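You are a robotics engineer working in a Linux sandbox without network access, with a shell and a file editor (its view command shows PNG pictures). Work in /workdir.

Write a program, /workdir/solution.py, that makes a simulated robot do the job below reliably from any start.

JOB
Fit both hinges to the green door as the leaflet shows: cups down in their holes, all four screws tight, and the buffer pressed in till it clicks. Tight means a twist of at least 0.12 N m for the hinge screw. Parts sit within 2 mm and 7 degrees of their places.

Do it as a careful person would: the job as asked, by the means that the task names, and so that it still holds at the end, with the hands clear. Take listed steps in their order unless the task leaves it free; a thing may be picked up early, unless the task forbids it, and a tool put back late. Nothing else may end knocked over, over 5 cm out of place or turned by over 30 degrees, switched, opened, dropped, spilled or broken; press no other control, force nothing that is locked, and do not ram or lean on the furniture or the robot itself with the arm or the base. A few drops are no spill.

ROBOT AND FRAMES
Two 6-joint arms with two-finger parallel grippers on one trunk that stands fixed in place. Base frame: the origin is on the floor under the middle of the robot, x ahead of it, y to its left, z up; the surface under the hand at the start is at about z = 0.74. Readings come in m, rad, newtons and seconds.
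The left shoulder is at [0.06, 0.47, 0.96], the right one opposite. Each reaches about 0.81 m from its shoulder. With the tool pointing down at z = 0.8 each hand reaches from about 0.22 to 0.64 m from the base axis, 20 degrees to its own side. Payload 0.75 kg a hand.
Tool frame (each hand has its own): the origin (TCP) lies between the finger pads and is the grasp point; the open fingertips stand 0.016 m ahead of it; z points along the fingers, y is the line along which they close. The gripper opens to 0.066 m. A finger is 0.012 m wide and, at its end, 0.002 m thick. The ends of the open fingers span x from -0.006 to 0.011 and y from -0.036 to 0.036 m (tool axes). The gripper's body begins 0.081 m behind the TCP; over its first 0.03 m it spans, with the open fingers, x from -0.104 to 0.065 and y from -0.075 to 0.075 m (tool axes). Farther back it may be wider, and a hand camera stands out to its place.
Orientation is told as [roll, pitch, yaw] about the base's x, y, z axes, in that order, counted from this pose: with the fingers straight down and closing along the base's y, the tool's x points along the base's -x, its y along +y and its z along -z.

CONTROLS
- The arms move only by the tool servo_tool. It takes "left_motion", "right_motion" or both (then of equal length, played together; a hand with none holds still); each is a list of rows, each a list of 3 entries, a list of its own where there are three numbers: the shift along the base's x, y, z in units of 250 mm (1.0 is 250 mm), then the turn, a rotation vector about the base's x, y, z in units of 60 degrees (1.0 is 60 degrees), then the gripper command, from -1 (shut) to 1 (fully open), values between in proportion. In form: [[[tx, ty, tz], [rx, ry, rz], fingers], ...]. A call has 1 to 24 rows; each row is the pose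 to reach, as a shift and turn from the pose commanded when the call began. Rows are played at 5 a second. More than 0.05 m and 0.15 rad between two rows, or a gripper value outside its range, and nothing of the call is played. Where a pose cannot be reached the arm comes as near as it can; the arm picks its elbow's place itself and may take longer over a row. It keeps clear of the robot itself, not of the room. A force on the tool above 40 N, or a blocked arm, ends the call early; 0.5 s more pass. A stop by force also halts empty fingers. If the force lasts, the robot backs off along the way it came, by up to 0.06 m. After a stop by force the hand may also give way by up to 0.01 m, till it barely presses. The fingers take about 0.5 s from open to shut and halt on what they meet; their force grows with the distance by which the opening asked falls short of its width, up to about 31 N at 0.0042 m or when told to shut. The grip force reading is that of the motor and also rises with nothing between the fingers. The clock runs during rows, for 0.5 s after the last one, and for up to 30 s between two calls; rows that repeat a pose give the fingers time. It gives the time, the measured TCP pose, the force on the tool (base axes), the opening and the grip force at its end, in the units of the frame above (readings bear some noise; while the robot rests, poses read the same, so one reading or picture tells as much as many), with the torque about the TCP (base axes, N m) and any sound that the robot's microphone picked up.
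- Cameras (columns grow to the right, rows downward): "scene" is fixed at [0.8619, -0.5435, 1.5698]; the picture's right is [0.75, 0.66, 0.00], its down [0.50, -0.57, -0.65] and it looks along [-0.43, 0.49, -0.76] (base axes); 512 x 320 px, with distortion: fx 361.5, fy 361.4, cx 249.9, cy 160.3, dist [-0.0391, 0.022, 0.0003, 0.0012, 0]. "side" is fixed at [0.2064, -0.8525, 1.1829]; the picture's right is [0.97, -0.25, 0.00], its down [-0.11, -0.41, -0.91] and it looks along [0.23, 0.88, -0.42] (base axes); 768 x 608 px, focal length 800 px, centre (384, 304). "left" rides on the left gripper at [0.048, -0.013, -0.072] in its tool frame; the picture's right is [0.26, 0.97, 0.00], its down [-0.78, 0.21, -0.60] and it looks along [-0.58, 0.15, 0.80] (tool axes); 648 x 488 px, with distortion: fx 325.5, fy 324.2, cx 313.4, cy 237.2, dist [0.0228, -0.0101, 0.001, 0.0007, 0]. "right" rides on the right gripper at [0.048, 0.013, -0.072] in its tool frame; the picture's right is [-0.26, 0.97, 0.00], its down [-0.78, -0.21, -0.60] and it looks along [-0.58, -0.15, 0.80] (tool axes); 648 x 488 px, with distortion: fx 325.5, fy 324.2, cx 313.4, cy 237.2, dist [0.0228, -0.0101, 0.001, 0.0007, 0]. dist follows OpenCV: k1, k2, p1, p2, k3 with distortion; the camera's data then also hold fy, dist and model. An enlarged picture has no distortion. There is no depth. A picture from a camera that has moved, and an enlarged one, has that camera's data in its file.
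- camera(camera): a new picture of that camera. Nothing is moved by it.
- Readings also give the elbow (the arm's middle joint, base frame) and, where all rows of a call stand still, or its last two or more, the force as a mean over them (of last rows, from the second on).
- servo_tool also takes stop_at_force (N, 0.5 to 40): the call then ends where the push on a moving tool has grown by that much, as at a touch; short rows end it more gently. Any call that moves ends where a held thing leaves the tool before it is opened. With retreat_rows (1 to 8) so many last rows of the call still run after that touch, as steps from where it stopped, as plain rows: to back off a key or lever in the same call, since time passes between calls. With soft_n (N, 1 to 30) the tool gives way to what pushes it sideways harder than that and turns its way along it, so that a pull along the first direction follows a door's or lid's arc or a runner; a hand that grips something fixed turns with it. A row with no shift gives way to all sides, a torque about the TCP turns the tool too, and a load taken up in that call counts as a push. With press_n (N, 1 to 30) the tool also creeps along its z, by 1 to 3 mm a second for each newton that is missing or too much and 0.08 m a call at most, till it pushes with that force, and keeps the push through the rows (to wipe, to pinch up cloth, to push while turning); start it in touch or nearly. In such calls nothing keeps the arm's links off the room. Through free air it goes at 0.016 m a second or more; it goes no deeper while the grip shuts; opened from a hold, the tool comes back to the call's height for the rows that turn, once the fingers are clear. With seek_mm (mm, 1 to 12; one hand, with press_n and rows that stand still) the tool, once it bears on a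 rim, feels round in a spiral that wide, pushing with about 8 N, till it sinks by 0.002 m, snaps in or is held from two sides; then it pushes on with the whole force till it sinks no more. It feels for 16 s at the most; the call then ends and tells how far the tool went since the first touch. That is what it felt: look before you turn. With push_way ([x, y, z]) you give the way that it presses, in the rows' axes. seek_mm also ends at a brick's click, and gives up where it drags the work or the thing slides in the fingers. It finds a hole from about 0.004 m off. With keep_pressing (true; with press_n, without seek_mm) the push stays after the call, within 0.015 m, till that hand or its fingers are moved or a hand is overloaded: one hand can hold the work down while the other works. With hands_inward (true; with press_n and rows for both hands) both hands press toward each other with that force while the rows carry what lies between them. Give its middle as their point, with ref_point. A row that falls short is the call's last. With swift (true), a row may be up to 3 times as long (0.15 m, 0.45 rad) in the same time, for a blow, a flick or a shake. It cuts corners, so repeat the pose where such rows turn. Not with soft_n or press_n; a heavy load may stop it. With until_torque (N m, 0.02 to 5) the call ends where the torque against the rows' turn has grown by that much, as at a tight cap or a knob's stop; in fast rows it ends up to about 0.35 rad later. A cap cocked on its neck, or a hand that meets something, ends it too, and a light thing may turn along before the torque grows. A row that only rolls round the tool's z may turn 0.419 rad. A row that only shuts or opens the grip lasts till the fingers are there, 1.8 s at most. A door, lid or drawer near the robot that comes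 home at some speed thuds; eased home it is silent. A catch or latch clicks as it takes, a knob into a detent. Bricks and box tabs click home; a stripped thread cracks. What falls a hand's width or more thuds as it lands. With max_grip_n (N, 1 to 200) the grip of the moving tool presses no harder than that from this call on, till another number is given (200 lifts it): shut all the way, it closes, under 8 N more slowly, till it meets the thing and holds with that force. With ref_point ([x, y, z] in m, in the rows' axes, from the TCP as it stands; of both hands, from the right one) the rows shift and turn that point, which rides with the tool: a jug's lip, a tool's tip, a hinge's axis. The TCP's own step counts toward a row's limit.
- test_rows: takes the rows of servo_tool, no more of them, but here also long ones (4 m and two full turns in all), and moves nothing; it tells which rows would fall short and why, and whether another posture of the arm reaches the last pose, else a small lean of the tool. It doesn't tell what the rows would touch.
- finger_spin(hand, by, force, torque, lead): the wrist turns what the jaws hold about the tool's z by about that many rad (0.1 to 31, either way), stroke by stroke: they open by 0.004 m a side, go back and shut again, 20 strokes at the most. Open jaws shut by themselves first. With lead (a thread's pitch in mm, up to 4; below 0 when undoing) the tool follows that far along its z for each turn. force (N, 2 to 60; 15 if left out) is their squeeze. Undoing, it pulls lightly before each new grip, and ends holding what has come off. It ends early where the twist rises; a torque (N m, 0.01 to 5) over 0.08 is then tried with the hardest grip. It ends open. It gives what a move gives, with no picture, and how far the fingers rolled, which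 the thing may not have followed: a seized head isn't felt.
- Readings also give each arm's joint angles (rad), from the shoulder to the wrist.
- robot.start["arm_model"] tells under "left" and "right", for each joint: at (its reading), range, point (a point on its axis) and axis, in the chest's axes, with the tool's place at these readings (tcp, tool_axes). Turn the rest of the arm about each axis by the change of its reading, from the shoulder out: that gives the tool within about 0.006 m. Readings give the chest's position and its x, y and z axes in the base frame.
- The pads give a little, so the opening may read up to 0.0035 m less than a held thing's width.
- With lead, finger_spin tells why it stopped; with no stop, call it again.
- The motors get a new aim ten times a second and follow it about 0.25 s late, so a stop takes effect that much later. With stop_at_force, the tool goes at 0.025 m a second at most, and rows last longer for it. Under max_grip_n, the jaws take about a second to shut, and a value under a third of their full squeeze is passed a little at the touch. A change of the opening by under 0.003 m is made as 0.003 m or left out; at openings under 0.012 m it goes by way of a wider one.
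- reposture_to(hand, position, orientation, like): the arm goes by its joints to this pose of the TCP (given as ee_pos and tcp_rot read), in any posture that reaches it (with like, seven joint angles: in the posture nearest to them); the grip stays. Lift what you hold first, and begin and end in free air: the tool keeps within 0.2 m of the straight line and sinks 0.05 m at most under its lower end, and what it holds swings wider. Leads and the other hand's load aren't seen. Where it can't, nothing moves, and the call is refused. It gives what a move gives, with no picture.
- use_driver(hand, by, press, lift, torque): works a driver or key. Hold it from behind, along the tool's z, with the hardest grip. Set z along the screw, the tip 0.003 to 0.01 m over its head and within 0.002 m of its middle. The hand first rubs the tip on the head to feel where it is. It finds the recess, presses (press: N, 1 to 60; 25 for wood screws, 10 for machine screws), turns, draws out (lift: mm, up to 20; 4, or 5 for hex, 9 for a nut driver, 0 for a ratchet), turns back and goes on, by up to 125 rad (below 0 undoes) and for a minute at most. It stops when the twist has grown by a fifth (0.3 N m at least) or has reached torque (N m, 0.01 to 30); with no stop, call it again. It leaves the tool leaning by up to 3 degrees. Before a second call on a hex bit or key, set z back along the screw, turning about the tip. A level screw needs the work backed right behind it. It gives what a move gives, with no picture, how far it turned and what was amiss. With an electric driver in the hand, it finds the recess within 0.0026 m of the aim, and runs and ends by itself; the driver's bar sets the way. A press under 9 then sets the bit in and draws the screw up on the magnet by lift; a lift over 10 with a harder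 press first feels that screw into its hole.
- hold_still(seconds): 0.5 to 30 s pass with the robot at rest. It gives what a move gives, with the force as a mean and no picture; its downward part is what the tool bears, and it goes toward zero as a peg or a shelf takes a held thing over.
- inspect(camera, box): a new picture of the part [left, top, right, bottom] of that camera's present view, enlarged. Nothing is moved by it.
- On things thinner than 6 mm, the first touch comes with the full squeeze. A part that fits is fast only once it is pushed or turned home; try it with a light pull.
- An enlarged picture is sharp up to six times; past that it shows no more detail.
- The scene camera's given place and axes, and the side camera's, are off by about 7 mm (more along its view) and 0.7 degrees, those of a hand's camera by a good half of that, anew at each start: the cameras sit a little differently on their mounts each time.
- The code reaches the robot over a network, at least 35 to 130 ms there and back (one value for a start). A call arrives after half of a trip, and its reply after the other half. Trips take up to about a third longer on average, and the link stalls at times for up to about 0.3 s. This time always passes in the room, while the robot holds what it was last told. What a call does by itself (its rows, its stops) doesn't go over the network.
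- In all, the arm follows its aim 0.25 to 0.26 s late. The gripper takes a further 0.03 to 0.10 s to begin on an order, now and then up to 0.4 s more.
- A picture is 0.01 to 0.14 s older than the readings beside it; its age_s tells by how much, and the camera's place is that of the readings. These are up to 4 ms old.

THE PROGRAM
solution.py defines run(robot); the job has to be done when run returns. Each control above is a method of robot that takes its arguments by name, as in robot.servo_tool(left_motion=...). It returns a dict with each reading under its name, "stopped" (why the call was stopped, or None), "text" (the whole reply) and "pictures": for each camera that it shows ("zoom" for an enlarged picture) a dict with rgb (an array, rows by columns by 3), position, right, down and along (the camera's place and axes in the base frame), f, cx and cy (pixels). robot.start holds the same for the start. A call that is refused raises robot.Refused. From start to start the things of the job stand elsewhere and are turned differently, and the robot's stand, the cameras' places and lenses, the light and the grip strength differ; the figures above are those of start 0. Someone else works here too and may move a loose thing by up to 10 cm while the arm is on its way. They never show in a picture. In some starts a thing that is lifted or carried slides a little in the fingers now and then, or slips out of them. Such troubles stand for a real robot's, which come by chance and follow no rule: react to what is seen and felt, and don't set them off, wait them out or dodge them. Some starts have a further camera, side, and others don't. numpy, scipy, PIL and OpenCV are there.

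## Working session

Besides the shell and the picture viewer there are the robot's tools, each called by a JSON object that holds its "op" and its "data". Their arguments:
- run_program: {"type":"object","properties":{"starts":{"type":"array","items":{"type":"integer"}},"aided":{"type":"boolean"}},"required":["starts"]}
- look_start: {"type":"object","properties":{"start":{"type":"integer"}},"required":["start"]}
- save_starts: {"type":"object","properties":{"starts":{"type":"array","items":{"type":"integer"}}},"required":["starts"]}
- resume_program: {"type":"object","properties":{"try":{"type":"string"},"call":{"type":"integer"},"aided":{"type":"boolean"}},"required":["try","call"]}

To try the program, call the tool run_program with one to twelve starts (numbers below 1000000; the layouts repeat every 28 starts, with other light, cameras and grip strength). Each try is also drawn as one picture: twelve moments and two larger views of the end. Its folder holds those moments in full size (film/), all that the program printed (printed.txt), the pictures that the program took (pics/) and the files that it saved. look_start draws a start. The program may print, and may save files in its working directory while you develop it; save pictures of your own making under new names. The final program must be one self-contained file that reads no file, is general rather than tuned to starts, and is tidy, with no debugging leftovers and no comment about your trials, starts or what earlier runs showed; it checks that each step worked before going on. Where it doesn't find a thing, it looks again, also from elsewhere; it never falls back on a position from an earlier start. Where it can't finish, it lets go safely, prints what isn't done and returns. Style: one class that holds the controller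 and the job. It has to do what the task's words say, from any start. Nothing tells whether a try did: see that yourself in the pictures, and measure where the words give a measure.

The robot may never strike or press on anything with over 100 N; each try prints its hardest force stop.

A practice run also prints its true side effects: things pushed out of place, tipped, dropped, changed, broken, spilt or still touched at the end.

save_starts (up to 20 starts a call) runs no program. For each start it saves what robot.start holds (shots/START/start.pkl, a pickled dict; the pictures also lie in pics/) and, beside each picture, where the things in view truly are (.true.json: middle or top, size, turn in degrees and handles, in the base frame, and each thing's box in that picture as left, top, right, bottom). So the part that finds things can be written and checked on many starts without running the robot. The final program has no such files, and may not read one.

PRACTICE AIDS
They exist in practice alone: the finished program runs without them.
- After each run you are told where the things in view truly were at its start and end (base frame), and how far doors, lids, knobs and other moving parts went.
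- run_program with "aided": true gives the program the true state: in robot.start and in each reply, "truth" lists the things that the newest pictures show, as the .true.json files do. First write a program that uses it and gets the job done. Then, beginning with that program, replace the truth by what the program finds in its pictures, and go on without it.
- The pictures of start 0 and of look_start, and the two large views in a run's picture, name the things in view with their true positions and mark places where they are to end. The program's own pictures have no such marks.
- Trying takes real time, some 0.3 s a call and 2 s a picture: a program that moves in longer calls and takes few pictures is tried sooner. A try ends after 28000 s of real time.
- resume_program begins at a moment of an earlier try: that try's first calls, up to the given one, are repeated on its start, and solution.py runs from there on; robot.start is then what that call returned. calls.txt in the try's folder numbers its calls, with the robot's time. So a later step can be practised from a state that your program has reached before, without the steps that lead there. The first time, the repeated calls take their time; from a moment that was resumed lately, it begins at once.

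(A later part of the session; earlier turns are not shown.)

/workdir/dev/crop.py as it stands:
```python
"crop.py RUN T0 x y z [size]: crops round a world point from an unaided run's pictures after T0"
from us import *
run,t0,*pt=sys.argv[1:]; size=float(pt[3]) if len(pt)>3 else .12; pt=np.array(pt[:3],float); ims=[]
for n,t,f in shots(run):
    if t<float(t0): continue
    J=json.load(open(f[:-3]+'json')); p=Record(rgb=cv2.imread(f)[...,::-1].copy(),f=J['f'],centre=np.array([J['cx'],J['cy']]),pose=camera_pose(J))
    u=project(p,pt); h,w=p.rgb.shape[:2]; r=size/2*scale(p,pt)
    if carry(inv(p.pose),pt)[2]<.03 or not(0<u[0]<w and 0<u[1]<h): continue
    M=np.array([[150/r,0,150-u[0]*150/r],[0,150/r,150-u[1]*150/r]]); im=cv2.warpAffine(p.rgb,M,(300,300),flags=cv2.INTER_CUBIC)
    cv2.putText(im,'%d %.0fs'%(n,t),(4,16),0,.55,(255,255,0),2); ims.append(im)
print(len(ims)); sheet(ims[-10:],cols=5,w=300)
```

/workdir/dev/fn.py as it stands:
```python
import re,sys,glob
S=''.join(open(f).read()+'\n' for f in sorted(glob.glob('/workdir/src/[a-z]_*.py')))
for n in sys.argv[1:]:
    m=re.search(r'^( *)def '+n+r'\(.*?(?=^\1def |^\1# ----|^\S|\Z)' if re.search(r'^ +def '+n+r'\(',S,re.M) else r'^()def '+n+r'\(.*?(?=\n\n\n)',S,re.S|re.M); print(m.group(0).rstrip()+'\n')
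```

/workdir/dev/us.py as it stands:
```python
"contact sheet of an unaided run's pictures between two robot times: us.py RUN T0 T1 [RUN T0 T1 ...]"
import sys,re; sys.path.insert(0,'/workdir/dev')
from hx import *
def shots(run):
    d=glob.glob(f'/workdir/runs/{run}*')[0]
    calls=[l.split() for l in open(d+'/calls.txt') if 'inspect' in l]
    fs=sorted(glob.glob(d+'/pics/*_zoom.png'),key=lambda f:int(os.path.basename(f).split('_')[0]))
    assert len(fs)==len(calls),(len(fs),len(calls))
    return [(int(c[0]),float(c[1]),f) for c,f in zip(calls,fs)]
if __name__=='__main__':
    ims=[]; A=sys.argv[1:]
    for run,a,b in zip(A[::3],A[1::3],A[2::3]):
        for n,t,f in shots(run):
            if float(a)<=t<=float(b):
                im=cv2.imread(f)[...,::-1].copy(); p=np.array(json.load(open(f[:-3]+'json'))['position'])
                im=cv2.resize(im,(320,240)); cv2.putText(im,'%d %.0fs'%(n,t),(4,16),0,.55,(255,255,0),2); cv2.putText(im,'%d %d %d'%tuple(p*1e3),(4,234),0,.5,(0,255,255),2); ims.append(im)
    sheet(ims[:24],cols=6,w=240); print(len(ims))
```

{"op": "run_program", "data": {"starts": [1092,1093,1096,1099,1100,1076,1103]}}

```text
start 1092: the program ran to its end; ended at 1729 s after 734 calls; force stops 0; side effects: none; picture: runs/079_start1092/film.png
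truly, at the start (base frame, m): concealed hinge middle [0.722, 0.323, 0.783], turned 64.0 degrees; concealed hinge middle [0.426, 0.445, 0.763], turned 63.0 degrees; hinge screw middle [0.438, -0.378, 0.744], turned 162.0 degrees; hinge screw middle [0.389, -0.262, 0.744], turned -49.0 degrees; hinge screw middle [0.386, -0.18, 0.744], turned -137.0 degrees; hinge screw middle [0.6, -0.245, 0.744], turned -126.0 degrees; door buffer middle [0.464, -0.42, 0.748], turned 9.0 degrees; screw block middle [0.495, -0.3, 0.749], turned -90.0 degrees; electric cross screwdriver middle [0.733, -0.274, 0.899], turned -83.0 degrees; way bar (green end pushed in: it drives in; red: o middle [0.729, -0.274, 0.848], slid to 0.005 (shut -0.005, open 0.005); wall unit door middle [0.555, 0.0, 0.749], turned -90.0 degrees; cross screwdriver middle [0.745, -0.357, 0.841], turned -83.0 degrees; electric cross screwdriver shaft middle [0.734, -0.274, 0.795], turned to -0.0 degrees (shut 0.0, open 360.0); tool block middle [0.74, -0.316, 0.775], turned -83.0 degrees
truly, at the end (base frame, m): concealed hinge middle [0.648, -0.134, 0.789], turned -88.0 degrees; concealed hinge middle [0.65, 0.096, 0.789], turned -90.0 degrees; hinge screw middle [0.636, -0.11, 0.755], turned 107.0 degrees; hinge screw middle [0.637, 0.12, 0.755], turned 25.0 degrees; hinge screw middle [0.636, -0.158, 0.755], turned 103.0 degrees; hinge screw middle [0.637, 0.072, 0.755], turned 48.0 degrees; door buffer middle [0.434, -0.018, 0.758], turned -105.0 degrees; screw block middle [0.495, -0.3, 0.749], turned -90.0 degrees
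truly, parts that move: way bar (green end pushed in: it drives in; red: o slides from -5 (shut) to 5 (open) mm: 5 at the start, 5 to 5 on the way, 5 at the end; electric cross screwdriver shaft turns from 0 (shut) to 360 (open) degrees: -0 at the start, -7982.9 to 0.1 on the way, -7982.9 at the end
0 s: find the parts and the tools
249 s: draw the door within reach
309 s: fit hinge 1
  trouble: the hinge left the fingers
398 s: fit hinge 1
636 s: fit hinge 2
721 s: set screw 3
851 s: set screw 1
931 s: set screw 4
1054 s: set screw 2
1122 s: tighten screw 1
1202 s: tighten screw 2
1236 s: tighten screw 3
1327 s: tighten screw 4
  trouble: the bit does not find the screw's recess
1362 s: see whether a screw is in its hole
1394 s: tighten screw 4
1455 s: put the driver back
1545 s: set the buffer
1680 s: press the buffer in
The hinges, their screws and the buffer are fitted.

start 1093: the program ran to its end; ended at 1182 s after 501 calls; force stops 0; side effects: none; picture: runs/079_start1093/film.png
truly, at the start (base frame, m): concealed hinge middle [0.562, 0.312, 0.783], turned 157.0 degrees; concealed hinge middle [0.339, 0.119, 0.772], turned 163.0 degrees; hinge screw middle [0.417, -0.512, 0.744], turned 36.0 degrees; hinge screw middle [0.303, -0.323, 0.744], turned 103.0 degrees; hinge screw middle [0.607, -0.325, 0.744], turned 101.0 degrees; hinge screw middle [0.299, -0.231, 0.744], turned 104.0 degrees; door buffer middle [0.277, -0.397, 0.748], turned -145.0 degrees; electric cross screwdriver middle [0.609, -0.416, 0.899], turned -105.0 degrees; wall unit door middle [0.455, -0.1, 0.749], turned -90.0 degrees; cross screwdriver middle [0.589, -0.497, 0.841], turned -105.0 degrees; screw block middle [0.395, -0.4, 0.749], turned -90.0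 degrees; way bar (green end pushed in: it drives in; red: o middle [0.605, -0.415, 0.848], slid to 0.005 (shut -0.005, open 0.005); hinge block middle [0.465, 0.21, 0.749], turned -90.0 degrees; electric cross screwdriver shaft middle [0.61, -0.416, 0.795], turned to -0.0 degrees (shut 0.0, open 360.0); tool block middle [0.599, -0.457, 0.775], turned -105.0 degrees
truly, at the end (base frame, m): concealed hinge middle [0.565, 0.018, 0.789], turned -90.0 degrees; concealed hinge middle [0.567, -0.212, 0.789], turned -91.0 degrees; hinge screw middle [0.555, -0.188, 0.755], turned 36.0 degrees; hinge screw middle [0.553, 0.042, 0.755], turned 29.0 degrees; hinge screw middle [0.553, -0.006, 0.755], turned 107.0 degrees; hinge screw middle [0.555, -0.236, 0.755], turned 137.0 degrees; door buffer middle [0.351, -0.099, 0.758], turned -160.0 degrees; screw block middle [0.395, -0.4, 0.749], turned -90.0 degrees; electric cross screwdriver middle [0.608, -0.418, 0.899], turned -123.0 degrees; cross screwdriver middle [0.589, -0.497, 0.841], turned -105.0 degrees; way bar (green end pushed in: it drives in; red: o middle [0.605, -0.415, 0.848], slid to 0.005 (shut -0.005, open 0.005)
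truly, parts that move: way bar (green end pushed in: it drives in; red: o slides from -5 (shut) to 5 (open) mm: 5 at the start, 5 to 5 on the way, 5 at the end; electric cross screwdriver shaft turns from 0 (shut) to 360 (open) degrees: -0 at the start, -7914.5 to 0.6 on the way, -7914.5 at the end
0 s: find the parts and the tools
279 s: fit hinge 1
342 s: fit hinge 2
411 s: set screw 3
544 s: set screw 1
650 s: set screw 4
809 s: set screw 2
886 s: tighten screw 1
959 s: tighten screw 2
993 s: tighten screw 3
1027 s: tighten screw 4
1061 s: put the driver back
1087 s: set the buffer
1144 s: press the buffer in
The hinges, their screws and the buffer are fitted.

start 1096: the program ran to its end; ended at 1561 s after 637 calls; force stops 0; side effects: none; picture: runs/079_start1096/film.png
truly, at the start (base frame, m): concealed hinge middle [0.515, 0.451, 0.783], turned -171.0 degrees; concealed hinge middle [0.767, 0.273, 0.783], turned 64.0 degrees; hinge screw middle [0.576, -0.331, 0.744], turned 92.0 degrees; hinge screw middle [0.404, -0.451, 0.744], turned -171.0 degrees; hinge screw middle [0.359, -0.063, 0.744], turned 97.0 degrees; door buffer middle [0.448, -0.362, 0.748], turned -37.0 degrees; cross screwdriver middle [0.659, -0.391, 0.841], turned -115.0 degrees; screw block middle [0.445, -0.3, 0.749], turned -90.0 degrees; electric cross screwdriver middle [0.693, -0.315, 0.899], turned -115.0 degrees; way bar (green end pushed in: it drives in; red: o middle [0.689, -0.313, 0.848], slid to 0.005 (shut -0.005, open 0.005); tool block middle [0.676, -0.354, 0.775], turned -115.0 degrees; hinge block middle [0.515, 0.31, 0.749], turned -90.0 degrees
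truly, at the end (base frame, m): concealed hinge middle [0.618, 0.113, 0.789], turned -89.0 degrees; concealed hinge middle [0.617, -0.117, 0.789], turned -89.0 degrees; hinge screw middle [0.604, -0.141, 0.755], turned 73.0 degrees; hinge screw middle [0.604, -0.093, 0.755], turned 50.0 degrees; hinge screw middle [0.605, 0.089, 0.755], turned 49.0 degrees; door buffer middle [0.402, -0.001, 0.758], turned 139.0 degrees; screw block middle [0.445, -0.3, 0.749], turned -90.0 degrees; hinge block middle [0.515, 0.31, 0.749], turned -90.0 degrees
truly, parts that move: way bar (green end pushed in: it drives in; red: o slides from -5 (shut) to 5 (open) mm: 5 at the start, 5 to 5 on the way, 5 at the end; electric cross screwdriver shaft turns from 0 (shut) to 360 (open) degrees: -0 at the start, -7932.2 to -0 on the way, -7931.9 at the end
0 s: find the parts and the tools
413 s: fit hinge 1
547 s: fit hinge 2
619 s: set screw 3
768 s: set screw 1
911 s: set screw 4
1040 s: set screw 2
1106 s: tighten screw 1
1184 s: tighten screw 2
1216 s: tighten screw 3
1310 s: tighten screw 4
1342 s: put the driver back
1424 s: set the buffer
1528 s: press the buffer in
The hinges, their screws and the buffer are fitted.

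start 1099: the program ran to its end; ended at 1578 s after 693 calls; force stops 0; side effects: none; picture: runs/079_start1099/film.png
truly, at the start (base frame, m): concealed hinge middle [0.338, 0.355, 0.783], turned -120.0 degrees; concealed hinge middle [0.636, 0.395, 0.783], turned -134.0 degrees; hinge screw middle [0.52, -0.161, 0.744], turned 73.0 degrees; hinge screw middle [0.295, 0.145, 0.744], turned 86.0 degrees; hinge screw middle [0.35, -0.314, 0.744], turned -131.0 degrees; hinge screw middle [0.476, -0.147, 0.744], turned -160.0 degrees; door buffer middle [0.276, -0.131, 0.748], turned 169.0 degrees; screw block middle [0.357, -0.179, 0.749], turned -85.0 degrees; wall unit door middle [0.455, 0.1, 0.749], turned -90.0 degrees; electric cross screwdriver middle [0.702, -0.187, 0.899], turned -111.0 degrees; cross screwdriver middle [0.674, -0.266, 0.841], turned -111.0 degrees; way bar (green end pushed in: it drives in; red: o middle [0.698, -0.186, 0.848], slid to 0.005 (shut -0.005, open 0.005)
truly, at the end (base frame, m): concealed hinge middle [0.569, 0.212, 0.789], turned -89.0 degrees; concealed hinge middle [0.569, -0.018, 0.789], turned -90.0 degrees; hinge screw middle [0.557, 0.237, 0.755], turned -35.0 degrees; hinge screw middle [0.557, 0.189, 0.755], turned 104.0 degrees; hinge screw middle [0.556, 0.007, 0.755], turned 31.0 degrees; hinge screw middle [0.556, -0.041, 0.755], turned 69.0 degrees; door buffer middle [0.353, 0.098, 0.758], turned -58.0 degrees; hinge block middle [0.465, 0.41, 0.749], turned -90.0 degrees; screw block middle [0.357, -0.18, 0.749], turned -85.0 degrees
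truly, parts that move: way bar (green end pushed in: it drives in; red: o slides from -5 (shut) to 5 (open) mm: 5 at the start, 5 to 5 on the way, 5 at the end; electric cross screwdriver shaft turns from 0 (shut) to 360 (open) degrees: -0 at the start, -7920.3 to 0.9 on the way, -7920.3 at the end
0 s: find the parts and the tools
251 s: fit hinge 1
378 s: fit hinge 2
445 s: set screw 3
554 s: set screw 1
  trouble: the screw does not find its hole
643 s: fit hinge 1
704 s: set screw 1
772 s: set screw 4
890 s: set screw 2
  trouble: the screw does not find its hole
983 s: set screw 2
1097 s: tighten screw 1
1192 s: tighten screw 2
1226 s: tighten screw 3
1316 s: tighten screw 4
1350 s: put the driver back
1435 s: set the buffer
1538 s: press the buffer in
The hinges, their screws and the buffer are fitted.

start 1100: the program ran to its end; ended at 1788 s after 783 calls; force stops 0; side effects: none; picture: runs/079_start1100/film.png
truly, at the start (base frame, m): concealed hinge middle [0.474, 0.224, 0.783], turned 53.0 degrees; concealed hinge middle [0.647, 0.386, 0.783], turned -152.0 degrees; hinge screw middle [0.448, -0.109, 0.744], turned -135.0 degrees; hinge screw middle [0.494, -0.429, 0.744], turned -166.0 degrees; hinge screw middle [0.425, -0.01, 0.744], turned -173.0 degrees; hinge screw middle [0.581, -0.467, 0.744], turned -34.0 degrees; door buffer middle [0.633, -0.388, 0.748], turned 48.0 degrees; screw block middle [0.545, -0.35, 0.749], turned -90.0 degrees
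truly, at the end (base frame, m): concealed hinge middle [0.705, -0.146, 0.789], turned -88.0 degrees; concealed hinge middle [0.701, 0.084, 0.789], turned -89.0 degrees; hinge screw middle [0.693, -0.17, 0.755], turned 84.0 degrees; hinge screw middle [0.688, 0.108, 0.755], turned 103.0 degrees; hinge screw middle [0.689, 0.06, 0.755], turned 48.0 degrees; hinge screw middle [0.692, -0.122, 0.755], turned 80.0 degrees; door buffer middle [0.488, -0.035, 0.758], turned 167.0 degrees; screw block middle [0.545, -0.35, 0.749], turned -90.0 degrees
truly, parts that move: way bar (green end pushed in: it drives in; red: o slides from -5 (shut) to 5 (open) mm: 5 at the start, 5 to 5 on the way, 5 at the end; electric cross screwdriver shaft turns from 0 (shut) to 360 (open) degrees: -0 at the start, -12516.1 to -0 on the way, -12515.8 at the end
0 s: find the parts and the tools
296 s: draw the door within reach
448 s: draw the door within reach
508 s: fit hinge 1
630 s: fit hinge 2
695 s: set screw 3
804 s: set screw 1
874 s: set screw 4
1043 s: set screw 2
1119 s: tighten screw 1
1190 s: tighten screw 2
1222 s: tighten screw 3
  trouble: the screw has not gone down
1310 s: see whether a screw is in its hole
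1342 s: tighten screw 3
1401 s: tighten screw 4
1512 s: put the driver back
1596 s: shift the door back
1660 s: set the buffer
1759 s: press the buffer in
The hinges, their screws and the buffer are fitted.

start 1076: the program ran to its end; ended at 1956 s after 865 calls; force stops 0; side effects: none; picture: runs/079_start1076/film.png
truly, at the start (base frame, m): concealed hinge middle [0.365, 0.311, 0.783], turned 106.0 degrees; concealed hinge middle [0.763, 0.41, 0.783], turned -100.0 degrees; hinge screw middle [0.445, -0.336, 0.744], turned 180.0 degrees; hinge screw middle [0.324, -0.239, 0.744], turned -169.0 degrees; hinge screw middle [0.587, -0.297, 0.744], turned 96.0 degrees; hinge screw middle [0.374, -0.175, 0.744], turned -175.0 degrees; door buffer middle [0.56, -0.214, 0.748], turned 148.0 degrees; screw block middle [0.445, -0.25, 0.749], turned -90.0 degrees; wall unit door middle [0.505, 0.05, 0.749], turned -90.0 degrees; cross screwdriver middle [0.694, -0.317, 0.841], turned -111.0 degrees; electric cross screwdriver middle [0.723, -0.239, 0.899], turned -111.0 degrees; way bar (green end pushed in: it drives in; red: o middle [0.719, -0.237, 0.848], slid to 0.005 (shut -0.005, open 0.005); electric cross screwdriver shaft middle [0.724, -0.239, 0.795], turned to -0.0 degrees (shut 0.0, open 360.0); tool block middle [0.709, -0.279, 0.775], turned -111.0 degrees
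truly, at the end (base frame, m): concealed hinge middle [0.624, -0.067, 0.789], turned -90.0 degrees; concealed hinge middle [0.622, 0.163, 0.789], turned -91.0 degrees; hinge screw middle [0.611, -0.043, 0.755], turned 60.0 degrees; hinge screw middle [0.609, 0.187, 0.755], turned 61.0 degrees; hinge screw middle [0.611, -0.091, 0.755], turned 142.0 degrees; hinge screw middle [0.609, 0.139, 0.755], turned 178.0 degrees; door buffer middle [0.407, 0.046, 0.758], turned -95.0 degrees; hinge block middle [0.515, 0.36, 0.749], turned -90.0 degrees; screw block middle [0.445, -0.25, 0.749], turned -90.0 degrees; electric cross screwdriver shaft middle [0.492, 0.228, 0.779], turned to -7780.6 degrees (shut 0.0, open 360.0); way bar (green end pushed in: it drives in; red: o middle [0.458, 0.186, 0.779], slid to 0.005 (shut -0.005, open 0.005)
truly, parts that move: way bar (green end pushed in: it drives in; red: o slides from -5 (shut) to 5 (open) mm: 5 at the start, 5 to 5 on the way, 5 at the end; electric cross screwdriver shaft turns from 0 (shut) to 360 (open) degrees: -0 at the start, -7780.6 to 0.9 on the way, -7780.6 at the end
0 s: find the parts and the tools
236 s: fit hinge 1
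353 s: fit hinge 2
429 s: set screw 3
  trouble: the screw left the fingers
523 s: set screw 3
  trouble: the screw left the fingers
554 s: set screw 3
  trouble: the screw left the fingers
619 s: see whether a screw is in its hole
624 s: set screw 1
749 s: set screw 4
874 s: set screw 2
  trouble: a short move is out of the right arm's reach
952 s: find the door
970 s: set screw 2
1056 s: tighten screw 1
1126 s: tighten screw 2
1162 s: tighten screw 3
  trouble: the driver left the fingers
1220 s: tighten screw 3
  trouble: the driver does not come into a grip that serves
1424 s: tighten screw 3
  trouble: the driver does not come into a grip that serves
1557 s: tighten screw 3
1632 s: tighten screw 4
1661 s: put the driver back
  trouble: no grip brings the driver to its place
1693 s: put the driver back
  trouble: no grip brings the driver to its place
1699 s: put the driver back
  trouble: no grip brings the driver to its place
1705 s: put the driver back
  trouble: no grip brings the driver to its place
1713 s: put the driver back
  trouble: no grip brings the driver to its place
1719 s: put the driver back
  trouble: no grip brings the driver to its place
1724 s: put the driver back
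  trouble: no grip brings the driver to its place
1730 s: put the driver back
  trouble: no grip brings the driver to its place
1736 s: put the driver back
  trouble: no grip brings the driver to its place
1742 s: put the driver back
  trouble: no grip brings the driver to its place
1748 s: put the driver back
  trouble: no grip brings the driver to its place
1754 s: put the driver back
  trouble: no grip brings the driver to its place
1762 s: set the buffer
  trouble: the right arm was stopped: stopped in row 3 (right hand): the held thing left the tool; the commanded pose is now the measured one
1788 s: set the buffer
1909 s: press the buffer in
  trouble: no grip brings the driver to its place
Not done: put the driver back

start 1103: the program ran to its end; ended at 1561 s after 705 calls; force stops 0; side effects: none; picture: runs/079_start1103/film.png
truly, at the start (base frame, m): concealed hinge middle [0.38, 0.458, 0.762], turned 98.0 degrees; concealed hinge middle [0.679, 0.295, 0.783], turned 138.0 degrees; hinge screw middle [0.379, -0.405, 0.744], turned -116.0 degrees; hinge screw middle [0.347, -0.276, 0.744], turned 87.0 degrees; hinge screw middle [0.351, -0.228, 0.744], turned 63.0 degrees; hinge screw middle [0.38, -0.221, 0.744], turned 114.0 degrees; door buffer middle [0.448, -0.37, 0.748], turned 59.0 degrees; screw block middle [0.445, -0.3, 0.749], turned -90.0 degrees; electric cross screwdriver middle [0.657, -0.319, 0.899], turned -121.0 degrees; cross screwdriver middle [0.615, -0.392, 0.841], turned -121.0 degrees; way bar (green end pushed in: it drives in; red: o middle [0.653, -0.317, 0.848], slid to 0.005 (shut -0.005, open 0.005); hinge block middle [0.504, 0.351, 0.749], turned -95.0 degrees; electric cross screwdriver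 shaft middle [0.657, -0.32, 0.795], turned to -0.0 degrees (shut 0.0, open 360.0); wall unit door middle [0.505, 0.0, 0.749], turned -90.0 degrees; tool block middle [0.636, -0.357, 0.775], turned -121.0 degrees
truly, at the end (base frame, m): concealed hinge middle [0.617, 0.114, 0.789], turned -91.0 degrees; concealed hinge middle [0.616, -0.117, 0.789], turned -90.0 degrees; hinge screw middle [0.604, -0.092, 0.755], turned 49.0 degrees; hinge screw middle [0.605, 0.138, 0.755], turned 74.0 degrees; hinge screw middle [0.604, -0.14, 0.755], turned 123.0 degrees; hinge screw middle [0.605, 0.09, 0.755], turned 106.0 degrees; door buffer middle [0.401, -0.001, 0.758], turned -56.0 degrees; screw block middle [0.445, -0.3, 0.749], turned -90.0 degrees; hinge block middle [0.504, 0.351, 0.749], turned -95.0 degrees; cross screwdriver middle [0.614, -0.393, 0.841], turned -120.0 degrees
truly, parts that move: way bar (green end pushed in: it drives in; red: o slides from -5 (shut) to 5 (open) mm: 5 at the start, 5 to 5 on the way, 5 at the end; electric cross screwdriver shaft turns from 0 (shut) to 360 (open) degrees: -0 at the start, -7898 to 0.1 on the way, -7897.9 at the end
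0 s: find the parts and the tools
232 s: fit hinge 1
365 s: fit hinge 2
519 s: set screw 3
  trouble: the screw does not find its hole
674 s: fit hinge 2
723 s: set screw 3
781 s: set screw 1
893 s: set screw 4
1044 s: set screw 2
1112 s: tighten screw 1
1181 s: tighten screw 2
1213 s: tighten screw 3
1249 s: tighten screw 4
1351 s: put the driver back
1430 s: set the buffer
1518 s: press the buffer in
The hinges, their screws and the buffer are fitted.
```

```bash
cd /workdir; python dev/fn.py stow_driver stowed prospects choose_grip choose_pose grip_costs set_down free_places; python dev/us.py 079_start1076 1225 1330 079_start1076 1660 1700
```

```text
    def stow_driver(self):
        """Put the driver back into its block."""
        arm, pose = self.bring(self.driver, lambda: rolled(self.block.pose, both_ways(0, 6, 12, 18)), DRAW)
        mouth, seat = carry(self.block.pose, MOUTH), inv(self.block.pose) @ pose
        picture = self.picture(arm, mouth, 0.12)
        fit = track(picture, BLOCK_ALONE, self.block.pose, [1e-4, 1e-4, 0.03, 0.004, 0.004, 0.0006],
                    (8, 5, 3, 1.5, 0.8), shift(mouth), [(DRIVER, picture.tool @ arm.grip.hold)])
        if fit.count > 15:
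            self.block.pose = fit.pose
        goal, point = self.block.pose @ seat @ inv(arm.grip.hold), arm.grip.hold[:3, 3]
        self.settle(arm, shift(MOUTH + 0.007 * UP) @ goal, point, tries=2)
        for aside in search(0.003, 0.006):
            miss = self.dab(arm, shift(aside + MOUTH) @ goal, point, deep=0.008)
            if miss[2] < -0.005:
                break
        else:
            self.rise(arm, 0.02)
            raise RuntimeError("the bit does not find the hole in the block")
        with suppress(RuntimeError):                      # where the shaft binds, it slides down once it is let go
            self.line(arm, shift(aside + 0.004 * UP) @ goal, 0.008)
            self.push(arm, shift(aside) @ goal, point, 4)
        if arm.held:
            self.let_go(arm)
        self.driver.pose = shift(self.block.pose[:3, 3]) @ rz(heading(pose))
        self.look_at(arm, self.driver)
        if not self.stowed():
            raise RuntimeError("the driver does not stand in its block")

    def stowed(self):
        return self.in_block(self.driver) and not (self.driver.lost or self.holder(self.driver))

    def prospects(self, thing, targets, lift):
        """Places on the door to lay a thing down, and the cost still to come from each place and each grip."""
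        kind, boxes = thing.kind, self.obstacles(thing)
        own = np.array([grip.cost for grip in kind.grips])
        direct = self.grip_costs(thing, np.array(targets), lift, boxes)[1].min(1)
        direct[:, [not grip.fine for grip in kind.grips]] = np.inf
        places, risk = self.free_places(thing)
        tall = [(pose, half) for pose, half in boxes if pose[2, 3] > TABLE + BOARD + 0.02]
        cost = self.grip_costs(thing, places, kind.lift, tall, part=slice(-11, None, 2))[1]
        balls = hand_balls(kind.grips[0].opening)
        for k, grip in enumerate(kind.grips):
            heights = (places @ grip.tool)[:, 2] @ np.c_[balls[:, :3], np.ones(len(balls))].T - balls[:, 3]
            cost[:, :, k] += shortfall(heights.min(1) + 0.004 - TABLE - BOARD, 0.014, 0.003)
        from_grip = direct
        for _ in range(3):
            from_place = (cost + own + from_grip[:, None]).min((0, 2)) + risk + REGRIP
            from_grip = np.minimum(direct, (cost + from_place[:, None]).min(1))
        return places, from_place, from_grip + own

    def choose_grip(self, thing, from_grip):
        """The arm, the grip, the tool's pose and the drawn-back posture with which to take a thing.

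        Grips like those that have been tried cost more.  Where there is no other way, the fingers may graze something.
        """
        poses, extra = stances(thing)
        tools = poses[:, None] @ np.array([grip.tool for grip in thing.kind.grips])
        extra = extra[:, None] + sum(1.5 * np.exp(-((tools - tool)[..., :3, :] ** 2 @ [2.5, 2.5, 2.5, 400]).sum(2))
                                     for tool in thing.tried)
        for least in (0.003, 0.0, -0.003)[:1 + thing.misses]:
            joints, cost = self.grip_costs(thing, poses, self.lift(thing), self.obstacles(thing), least)
            cost = cost + from_grip[:, None] + extra
            a, p, g = np.unravel_index(cost.argmin(), cost.shape)
            if np.isfinite(cost[a, p, g]):
                return self.arms[a], thing.kind.grips[g], tools[p, g], joints[a, p, g, 1]
        thing.lost, thing.stranded, thing.misses = True, thing.misses > 1, thing.misses + 1
        raise RuntimeError(f"no grip brings the {thing.kind.name} to its place")

    def choose_pose(self, arm, poses, lift, extra=0.0):
        """Cost, pose and lifted posture of the best of some poses for the held thing."""
        tools = runs(arm.held.kind, np.array(poses) @ inv(arm.grip.hold), lift)
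        joints, cost = self.postures(arm, tools, hand_balls(arm.grip.opening), self.obstacles())
        best = np.argmin(cost + extra)
        return (cost + extra)[best], poses[best], joints[best, 2]

    def grip_costs(self, thing, poses, lift, boxes, least=0.003, part=slice(None)):
        """Postures and costs, by arm, pose and grip, for taking or leaving a thing at some poses."""
        kind = thing.kind
        tools = runs(kind, poses[:, None] @ np.array([grip.tool for grip in kind.grips]), lift)
        joints, cost = np.zeros((2, *tools.shape[:3], 6)), np.zeros((2, *tools.shape[:2]))
        for opening in {grip.opening for grip in kind.grips}:
            group = np.array([grip.opening == opening for grip in kind.grips])
            for a, arm in enumerate(self.arms):
                joints[a][:, group], cost[a][:, group] = self.postures(
                    arm, tools[:, group], hand_balls(opening)[part], boxes, (least, 0.014))
        return joints, cost

    def set_down(self, arm, places, extra=0.0):
        """Lay the held thing down at the best of some places, let it go and see how it has come to rest.

        A small thing that has twisted in the fingers is let go as it hangs, and left to tip over.
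        """
        thing = arm.held
        if thing.kind.round:
            self.ease_grip(arm)
        for _ in range(3):
            choices = [(shift(0, 0, drop) @ places, extra) for drop in (0, 0.006, 0.014)]
            if thing.kind.round:
                poses, risk = self.free_places(thing, DOWN @ ry(-35 * DEG) @ arm.grip.hold)
                choices[2:2] = [(shift(0, 0, drop) @ poses, risk) for drop in (0, 0.006)]
            for poses, risk in choices:
                cost, pose, joints = self.choose_pose(arm, poses, thing.kind.lift, risk)
                if np.isfinite(cost):
                    break
            else:
                raise RuntimeError(f"there is no room to lay the {thing.kind.name} down")
            if self.carry_to(arm, joints):
                break
        goal, point = pose @ inv(arm.grip.hold), carry(arm.grip.hold, thing.kind.middle)
        self.line(arm, shift(0, 0, 0.008) @ goal)
        self.settle(arm, shift(0, 0, 0.008) @ goal, point, tries=1)
        self.dab(arm, goal, point, deep=0.003)
        self.let_go(arm)
        self.look_at(arm, thing)

    def free_places(self, thing, attitude=None):
        """Poses in which a thing can be laid on the door, at rest or else in some attitude, and the risk of each."""
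        kind = thing.kind
        ways = [(kind.rests[k], risk) for k, risk in kind.places.items()] if attitude is None else [(attitude, 0)]
        if kind.round and attitude is None and thing.pose[2, 2] < -0.9:      # held by the stem, it cannot lie flat
            ways += [(ry(100 * DEG), 0.5), (ry(np.pi), 1)]
        spots = [(x, y, 3 * (x + self.drawn[0] < -0.12)) for x, y in SPOTS]      # near the table's edge, it might fall
        places, risk = map(np.array, zip(*((self.door.pose @ resting(kind, rz(angle) @ way, x, y, 0), risk + brink)
                                           for x, y, brink in spots for angle in circle(16) for way, risk in ways)))
        hulls, boxes = spread(places, kind.hull), self.obstacles(thing, self.door, self.unseen)
        free = np.all([box_distance(hulls, *box).min(1) > 0.03 for box in boxes], 0)
        return places[free], risk[free]

14
```

View /workdir/tmp/a.png

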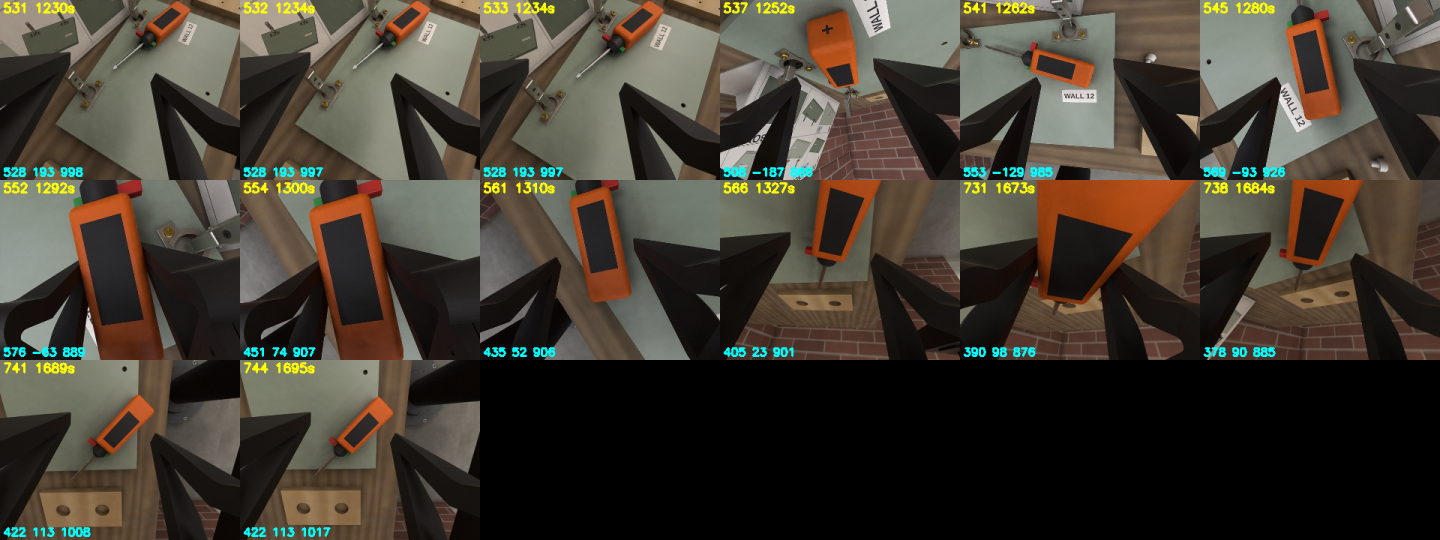

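```bash
cd /workdir; python dev/fn.py stow_driver in_block stowed choose_grip find_again
```

```text
    def stow_driver(self):
        """Put the driver back into its block."""
        arm, pose = self.bring(self.driver, lambda: rolled(self.block.pose, both_ways(0, 6, 12, 18)), DRAW)
        mouth, seat = carry(self.block.pose, MOUTH), inv(self.block.pose) @ pose
        picture = self.picture(arm, mouth, 0.12)
        fit = track(picture, BLOCK_ALONE, self.block.pose, [1e-4, 1e-4, 0.03, 0.004, 0.004, 0.0006],
                    (8, 5, 3, 1.5, 0.8), shift(mouth), [(DRIVER, picture.tool @ arm.grip.hold)])
        if fit.count > 15:
            self.block.pose = fit.pose
        goal, point = self.block.pose @ seat @ inv(arm.grip.hold), arm.grip.hold[:3, 3]
        self.settle(arm, shift(MOUTH + 0.007 * UP) @ goal, point, tries=2)
        for aside in search(0.003, 0.006):
            miss = self.dab(arm, shift(aside + MOUTH) @ goal, point, deep=0.008)
            if miss[2] < -0.005:
                break
        else:
            self.rise(arm, 0.02)
            raise RuntimeError("the bit does not find the hole in the block")
        with suppress(RuntimeError):                      # where the shaft binds, it slides down once it is let go
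            self.line(arm, shift(aside + 0.004 * UP) @ goal, 0.008)
            self.push(arm, shift(aside) @ goal, point, 4)
        if arm.held:
            self.let_go(arm)
        self.driver.pose = shift(self.block.pose[:3, 3]) @ rz(heading(pose))
        self.look_at(arm, self.driver)
        if not self.stowed():
            raise RuntimeError("the driver does not stand in its block")

    def in_block(self, thing):
        return thing is self.driver and thing.pose[2, 2] > 0.9 and norm((thing.pose - self.block.pose)[:2, 3]) < 0.03

    def stowed(self):
        return self.in_block(self.driver) and not (self.driver.lost or self.holder(self.driver))

    def choose_grip(self, thing, from_grip):
        """The arm, the grip, the tool's pose and the drawn-back posture with which to take a thing.

        Grips like those that have been tried cost more.  Where there is no other way, the fingers may graze something.
        """
        poses, extra = stances(thing)
        tools = poses[:, None] @ np.array([grip.tool for grip in thing.kind.grips])
        extra = extra[:, None] + sum(1.5 * np.exp(-((tools - tool)[..., :3, :] ** 2 @ [2.5, 2.5, 2.5, 400]).sum(2))
                                     for tool in thing.tried)
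        for least in (0.003, 0.0, -0.003)[:1 + thing.misses]:
            joints, cost = self.grip_costs(thing, poses, self.lift(thing), self.obstacles(thing), least)
            cost = cost + from_grip[:, None] + extra
            a, p, g = np.unravel_index(cost.argmin(), cost.shape)
            if np.isfinite(cost[a, p, g]):
                return self.arms[a], thing.kind.grips[g], tools[p, g], joints[a, p, g, 1]
        thing.lost, thing.stranded, thing.misses = True, thing.misses > 1, thing.misses + 1
        raise RuntimeError(f"no grip brings the {thing.kind.name} to its place")

    def find_again(self, thing):
        """Search ever wider round the place where a thing was last known to be, and then all over the table."""
        thing.lost = True
        if self.in_block(thing):
            thing.pose = shift(self.block.pose[:3, 3]) @ rz(heading(thing.pose))
            with suppress(RuntimeError):
                return self.find_driver([])
        known, last, refuted = thing.pose, carry(thing.pose, thing.kind.middle), []
        last[2] = self.level(last[:2]) + thing.kind.size / 7
        for attempt in range(10 if thing.searches < SEARCHES else 0):
            place = last + np.r_[self.rng.normal(0, 0.03 * attempt, 2), 0] if attempt < 6 else self.somewhere()
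            with suppress(RuntimeError):
                arm = self.look_from_above(place, chance=min(attempt / 2, 2), but=thing)
                if attempt == 0 and self.examine(arm, thing, place) and self.confirm(thing):
                    return
                suspects = [(merit - norm(point - last) * (attempt < 6), point)
                            for merit, point in self.suspects(thing.kind, [self.picture(arm)], thing)
                            if sum(norm(point - other) < 0.02 for other in refuted) < 2]
                for _, point in sorted(suspects, key=lambda suspect: -suspect[0])[:3]:
                    if self.examine(arm, thing, point) and self.confirm(thing, 0.7):
                        return
                    refuted.append(point)
            thing.pose = known
        thing.searches += 1
        raise RuntimeError(f"a {thing.kind.name} is not found again")
```

```bash
cd /workdir/dev && python crop.py 079_start1096 1340 .605 .114 .765 .14; ls -la tmp/a.png ../tmp/a.png 2>/dev/null
```

```text
5
-rw-r--r-- 1 agent agent 233182 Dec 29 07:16 ../tmp/a.png
```

View /workdir/tmp/a.png

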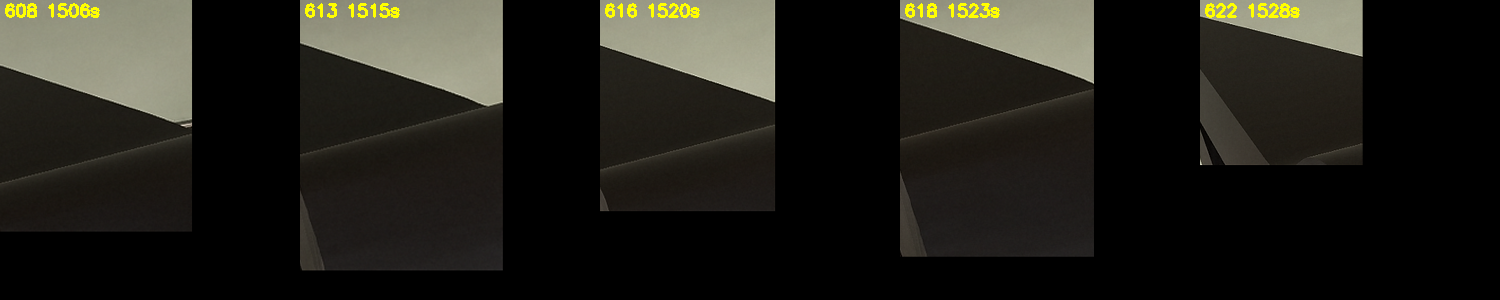

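```bash
cd /workdir; python dev/fn.py bring rolled both_ways fetch route plan_grip 2>&1 | head -200; grep -n "failures" solution.py; grep -n "stranded" solution.py
```

```text
    def bring(self, thing, targets, lift, radius=0):
        """Carry a thing to just over one of some poses, laying it down and taking it anew as needed.

        With a radius, it stops where the camera has that much of the door round the place in sight.
        """
        for _ in range(12):
            arm = self.holder(thing)
            if not arm:
                self.prepare(thing)
                self.take(thing, self.prospects(thing, targets(), lift)[2])
                continue
            cost, pose, joints = self.choose_pose(arm, targets(), lift, 0 if arm.grip.fine else np.inf)
            if cost > REGRIP:
                places, from_place, _ = self.prospects(thing, targets(), lift)
                detour = self.choose_pose(arm, places, thing.kind.lift, from_place)[0]
                if detour <= cost:
                    self.set_down(arm, places, from_place if np.isfinite(detour) else 0)
                    continue
            if self.carry_to(arm, self.vantage(arm, joints, pose[:3, 3], radius) if radius else joints):
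                thing.tried = []
                return arm, pose
        raise RuntimeError(f"the {thing.kind.name} does not come into a grip that serves")

def rolled(pose, degrees=range(0, 360, 15)):
    return np.array([pose @ rz(angle * DEG) for angle in degrees])

def both_ways(*leans):
    return [sense * lean for lean in leans for sense in (1, -1)]

Traceback (most recent call last):
  File "/workdir/dev/fn.py", line 4, in <module>
    m=re.search(r'^( *)def '+n+r'\(.*?(?=^\1def |^\1# ----|^\S|\Z)' if re.search(r'^ +def '+n+r'\(',S,re.M) else r'^()def '+n+r'\(.*?(?=\n\n\n)',S,re.S|re.M); print(m.group(0).rstrip()+'\n')
                                                                                                                                                                     ^^^^^^^
AttributeError: 'NoneType' object has no attribute 'group'
534:TRIES, STEPS = 12, 150                                    # failures allowed in each step of the job; steps in all
959:        self.surveyed, self.heard, self.failures = False, set(), Counter()
2561:        work += sorted(steps, key=lambda step: self.failures[step[0]] >= TRIES / 2)
2596:            steps = [step for step in self.pending() if self.failures[step[0]] < TRIES or step[1] not in chores]
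2597:            if not steps or self.failures[steps[0][0]] == TRIES or self.readings["t"] > PATIENCE:
2601:            self.failures[description] += not self.attempt(*step)
570:    lost: it has to be looked for; stranded: no grip gets at it; tried: the tool's poses in earlier grips.
572:    return Record(kind=kind, pose=pose, seat=None, pushed=False, fast=False, lost=False, stranded=False,
1798:        thing.lost, thing.stranded, thing.misses = True, thing.misses > 1, thing.misses + 1
1851:        arm.held, thing.seat, thing.fast, thing.pushed, thing.stranded = thing, None, False, False, False
1976:        side = sum(np.sign(thing.pose[1, 3]) for thing in self.things if thing.stranded)     # leave the way to it free
2168:        thing.stranded = far > 0 and not self.reachable(thing, 0, [], thing, 0.003)
2566:            if work and thing.stranded and x > 0.05 and abs(y) < 0.25:
```

```bash
cd /workdir; sed -n 2520,2625p solution.py; python dev/fn.py prospects prepare choose_pose stances grip_costs
```

```text
        with suppress(RuntimeError):                      # where the shaft binds, it slides down once it is let go
            self.line(arm, shift(aside + 0.004 * UP) @ goal, 0.008)
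            self.push(arm, shift(aside) @ goal, point, 4)
        if arm.held:
            self.let_go(arm)
        self.driver.pose = shift(self.block.pose[:3, 3]) @ rz(heading(pose))
        self.look_at(arm, self.driver)
        if not self.stowed():
            raise RuntimeError("the driver does not stand in its block")

    def stowed(self):
        return self.in_block(self.driver) and not (self.driver.lost or self.holder(self.driver))

    # ---- the whole job

    def next_part(self, kind, seat):
        """The loose part of a kind that is to go to a seat: the one in hand, or else the nearest easy one."""
        place = (self.door.pose @ seat)[:3, 3]
        return min((thing for thing in self.things if thing.kind is kind and thing.seat is None),
                   key=lambda thing: (not self.holder(thing), norm(thing.pose[:3, 3] - place) + 0.1 * thing.misses))

    def fitted(self, *kinds):
        """The things of some kinds that are in a hole."""
        return [thing for thing in self.things if thing.seat is not None and any(thing.kind is kind for kind in kinds)]

    def part_in(self, seat):
        parts = self.fitted(HINGE, SCREW, BUFFER)
        return next((thing for thing in parts if norm((thing.seat - seat)[:2, 3]) < 0.005), None)

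    def pending(self):
        """What is still to be done, in order: each a description, a method and its arguments."""
        if not self.surveyed:
            return [("find the parts and the tools", self.survey)]
        looks = [("find the door", self.find_door)] * self.door.lost
        looks += [(f"see whether a {thing.kind.name} is in its hole", self.look_again, thing)
                  for thing in self.things if thing.lost and thing.seat is not None]
        work = [(f"fit hinge {i + 1}", self.fit_hinge, cup) for i, cup in enumerate(CUPS) if not self.hinge_fits(cup)]
        screws = [self.part_in(pilot) for pilot in PILOTS]
        steps = [(f"set screw {i + 1}", self.stand, SCREW, PILOTS[i]) for i in (2, 0, 3, 1) if not screws[i]]
        steps += [(f"tighten screw {i + 1}", self.drive, PILOTS[i])
                  for i in range(4) if screws[i] and not screws[i].fast]
        work += sorted(steps, key=lambda step: self.failures[step[0]] >= TRIES / 2)
        if work and overreach(self.door.pose) > (0.025 if self.part_in(CUPS[0]) else 0.011):
            work.insert(0, ("draw the door within reach", self.draw_door_near))
        for thing in self.things:
            x, y, _ = carry(inv(self.door.pose), thing.pose[:3, 3])
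            if work and thing.stranded and x > 0.05 and abs(y) < 0.25:
                work.insert(0, (f"get at a {thing.kind.name} by the door's far edge", self.make_room, thing))
        if not self.stowed():
            work.append(("put the driver back", self.stow_driver))
        if norm(self.drawn) > 0.04:
            work.append(("shift the door back", self.push_door_back))
        buffer = self.part_in(BUFFER_HOLE)
        if not buffer:
            work.append(("set the buffer", self.stand, BUFFER, BUFFER_HOLE))
        if not (buffer and buffer.fast):
            work.append(("press the buffer in", self.press_buffer))
        return looks + work

    def attempt(self, method, *arguments):
        """Try a step and return whether it worked; if not, say why and get the hands clear."""
        try:
            method(*arguments)
            return True
        except (RuntimeError, ValueError, LookupError, cv2.error) as trouble:
            print("  trouble:", trouble)
            for arm in self.arms:
                if not arm.parked:
                    with suppress(RuntimeError):
                        self.rise(arm, DRAW if arm.held is self.driver else 0.03)
            return False

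    def run(self):
        """Do the first pending step again and again; a chore that keeps failing does not hold up the job."""
        chores = (self.stow_driver, self.make_room, self.push_door_back)
        for _ in range(STEPS):
            steps = [step for step in self.pending() if self.failures[step[0]] < TRIES or step[1] not in chores]
            if not steps or self.failures[steps[0][0]] == TRIES or self.readings["t"] > PATIENCE:
                break
            description, *step = steps[0]
            print(f"{self.readings['t']:.0f} s: {description}")
            self.failures[description] += not self.attempt(*step)
        self.finish()

    def finish(self):
        """Leave the table in order and the hands clear, and tell what is not done."""
        for _, method, *_ in self.pending():
            if method in (self.stow_driver, self.push_door_back):
                self.attempt(method)
        for arm in self.arms:
            if arm.held:
                self.attempt(self.set_aside, arm)
            self.attempt(self.park, arm)
        undone = [description for description, *_ in self.pending()]
        print("Not done: " + ", ".join(undone) if undone else "The hinges, their screws and the buffer are fitted.")


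def run(robot):
    Fitter(robot).run()
    def prospects(self, thing, targets, lift):
        """Places on the door to lay a thing down, and the cost still to come from each place and each grip."""
        kind, boxes = thing.kind, self.obstacles(thing)
        own = np.array([grip.cost for grip in kind.grips])
        direct = self.grip_costs(thing, np.array(targets), lift, boxes)[1].min(1)
        direct[:, [not grip.fine for grip in kind.grips]] = np.inf
        places, risk = self.free_places(thing)
        tall = [(pose, half) for pose, half in boxes if pose[2, 3] > TABLE + BOARD + 0.02]
        cost = self.grip_costs(thing, places, kind.lift, tall, part=slice(-11, None, 2))[1]
        balls = hand_balls(kind.grips[0].opening)
        for k, grip in enumerate(kind.grips):
            heights = (places @ grip.tool)[:, 2] @ np.c_[balls[:, :3], np.ones(len(balls))].T - balls[:, 3]
            cost[:, :, k] += shortfall(heights.min(1) + 0.004 - TABLE - BOARD, 0.014, 0.003)
        from_grip = direct
        for _ in range(3):
            from_place = (cost + own + from_grip[:, None]).min((0, 2)) + risk + REGRIP
            from_grip = np.minimum(direct, (cost + from_place[:, None]).min(1))
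        return places, from_place, from_grip + own

    def prepare(self, thing):
        """Empty the hands, and find a thing that has gone astray."""
        for arm in self.arms:
            if arm.held:
                self.set_aside(arm)
        if thing.lost:
            self.find_again(thing)

    def choose_pose(self, arm, poses, lift, extra=0.0):
        """Cost, pose and lifted posture of the best of some poses for the held thing."""
        tools = runs(arm.held.kind, np.array(poses) @ inv(arm.grip.hold), lift)
        joints, cost = self.postures(arm, tools, hand_balls(arm.grip.opening), self.obstacles())
        best = np.argmin(cost + extra)
        return (cost + extra)[best], poses[best], joints[best, 2]

def stances(thing):
    """Poses in which a thing may be gripped: one that stands turns into the closing fingers."""
    pose = canonical(thing.kind, thing.pose)
    spins = np.array(thing.kind.spins if abs(pose[2, 2]) > 0.95 else [0])
    return rolled(pose, spins), (not thing.kind.round) * abs(spins) / 15

    def grip_costs(self, thing, poses, lift, boxes, least=0.003, part=slice(None)):
        """Postures and costs, by arm, pose and grip, for taking or leaving a thing at some poses."""
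        kind = thing.kind
        tools = runs(kind, poses[:, None] @ np.array([grip.tool for grip in kind.grips]), lift)
        joints, cost = np.zeros((2, *tools.shape[:3], 6)), np.zeros((2, *tools.shape[:2]))
        for opening in {grip.opening for grip in kind.grips}:
            group = np.array([grip.opening == opening for grip in kind.grips])
            for a, arm in enumerate(self.arms):
                joints[a][:, group], cost[a][:, group] = self.postures(
                    arm, tools[:, group], hand_balls(opening)[part], boxes, (least, 0.014))
        return joints, cost
```

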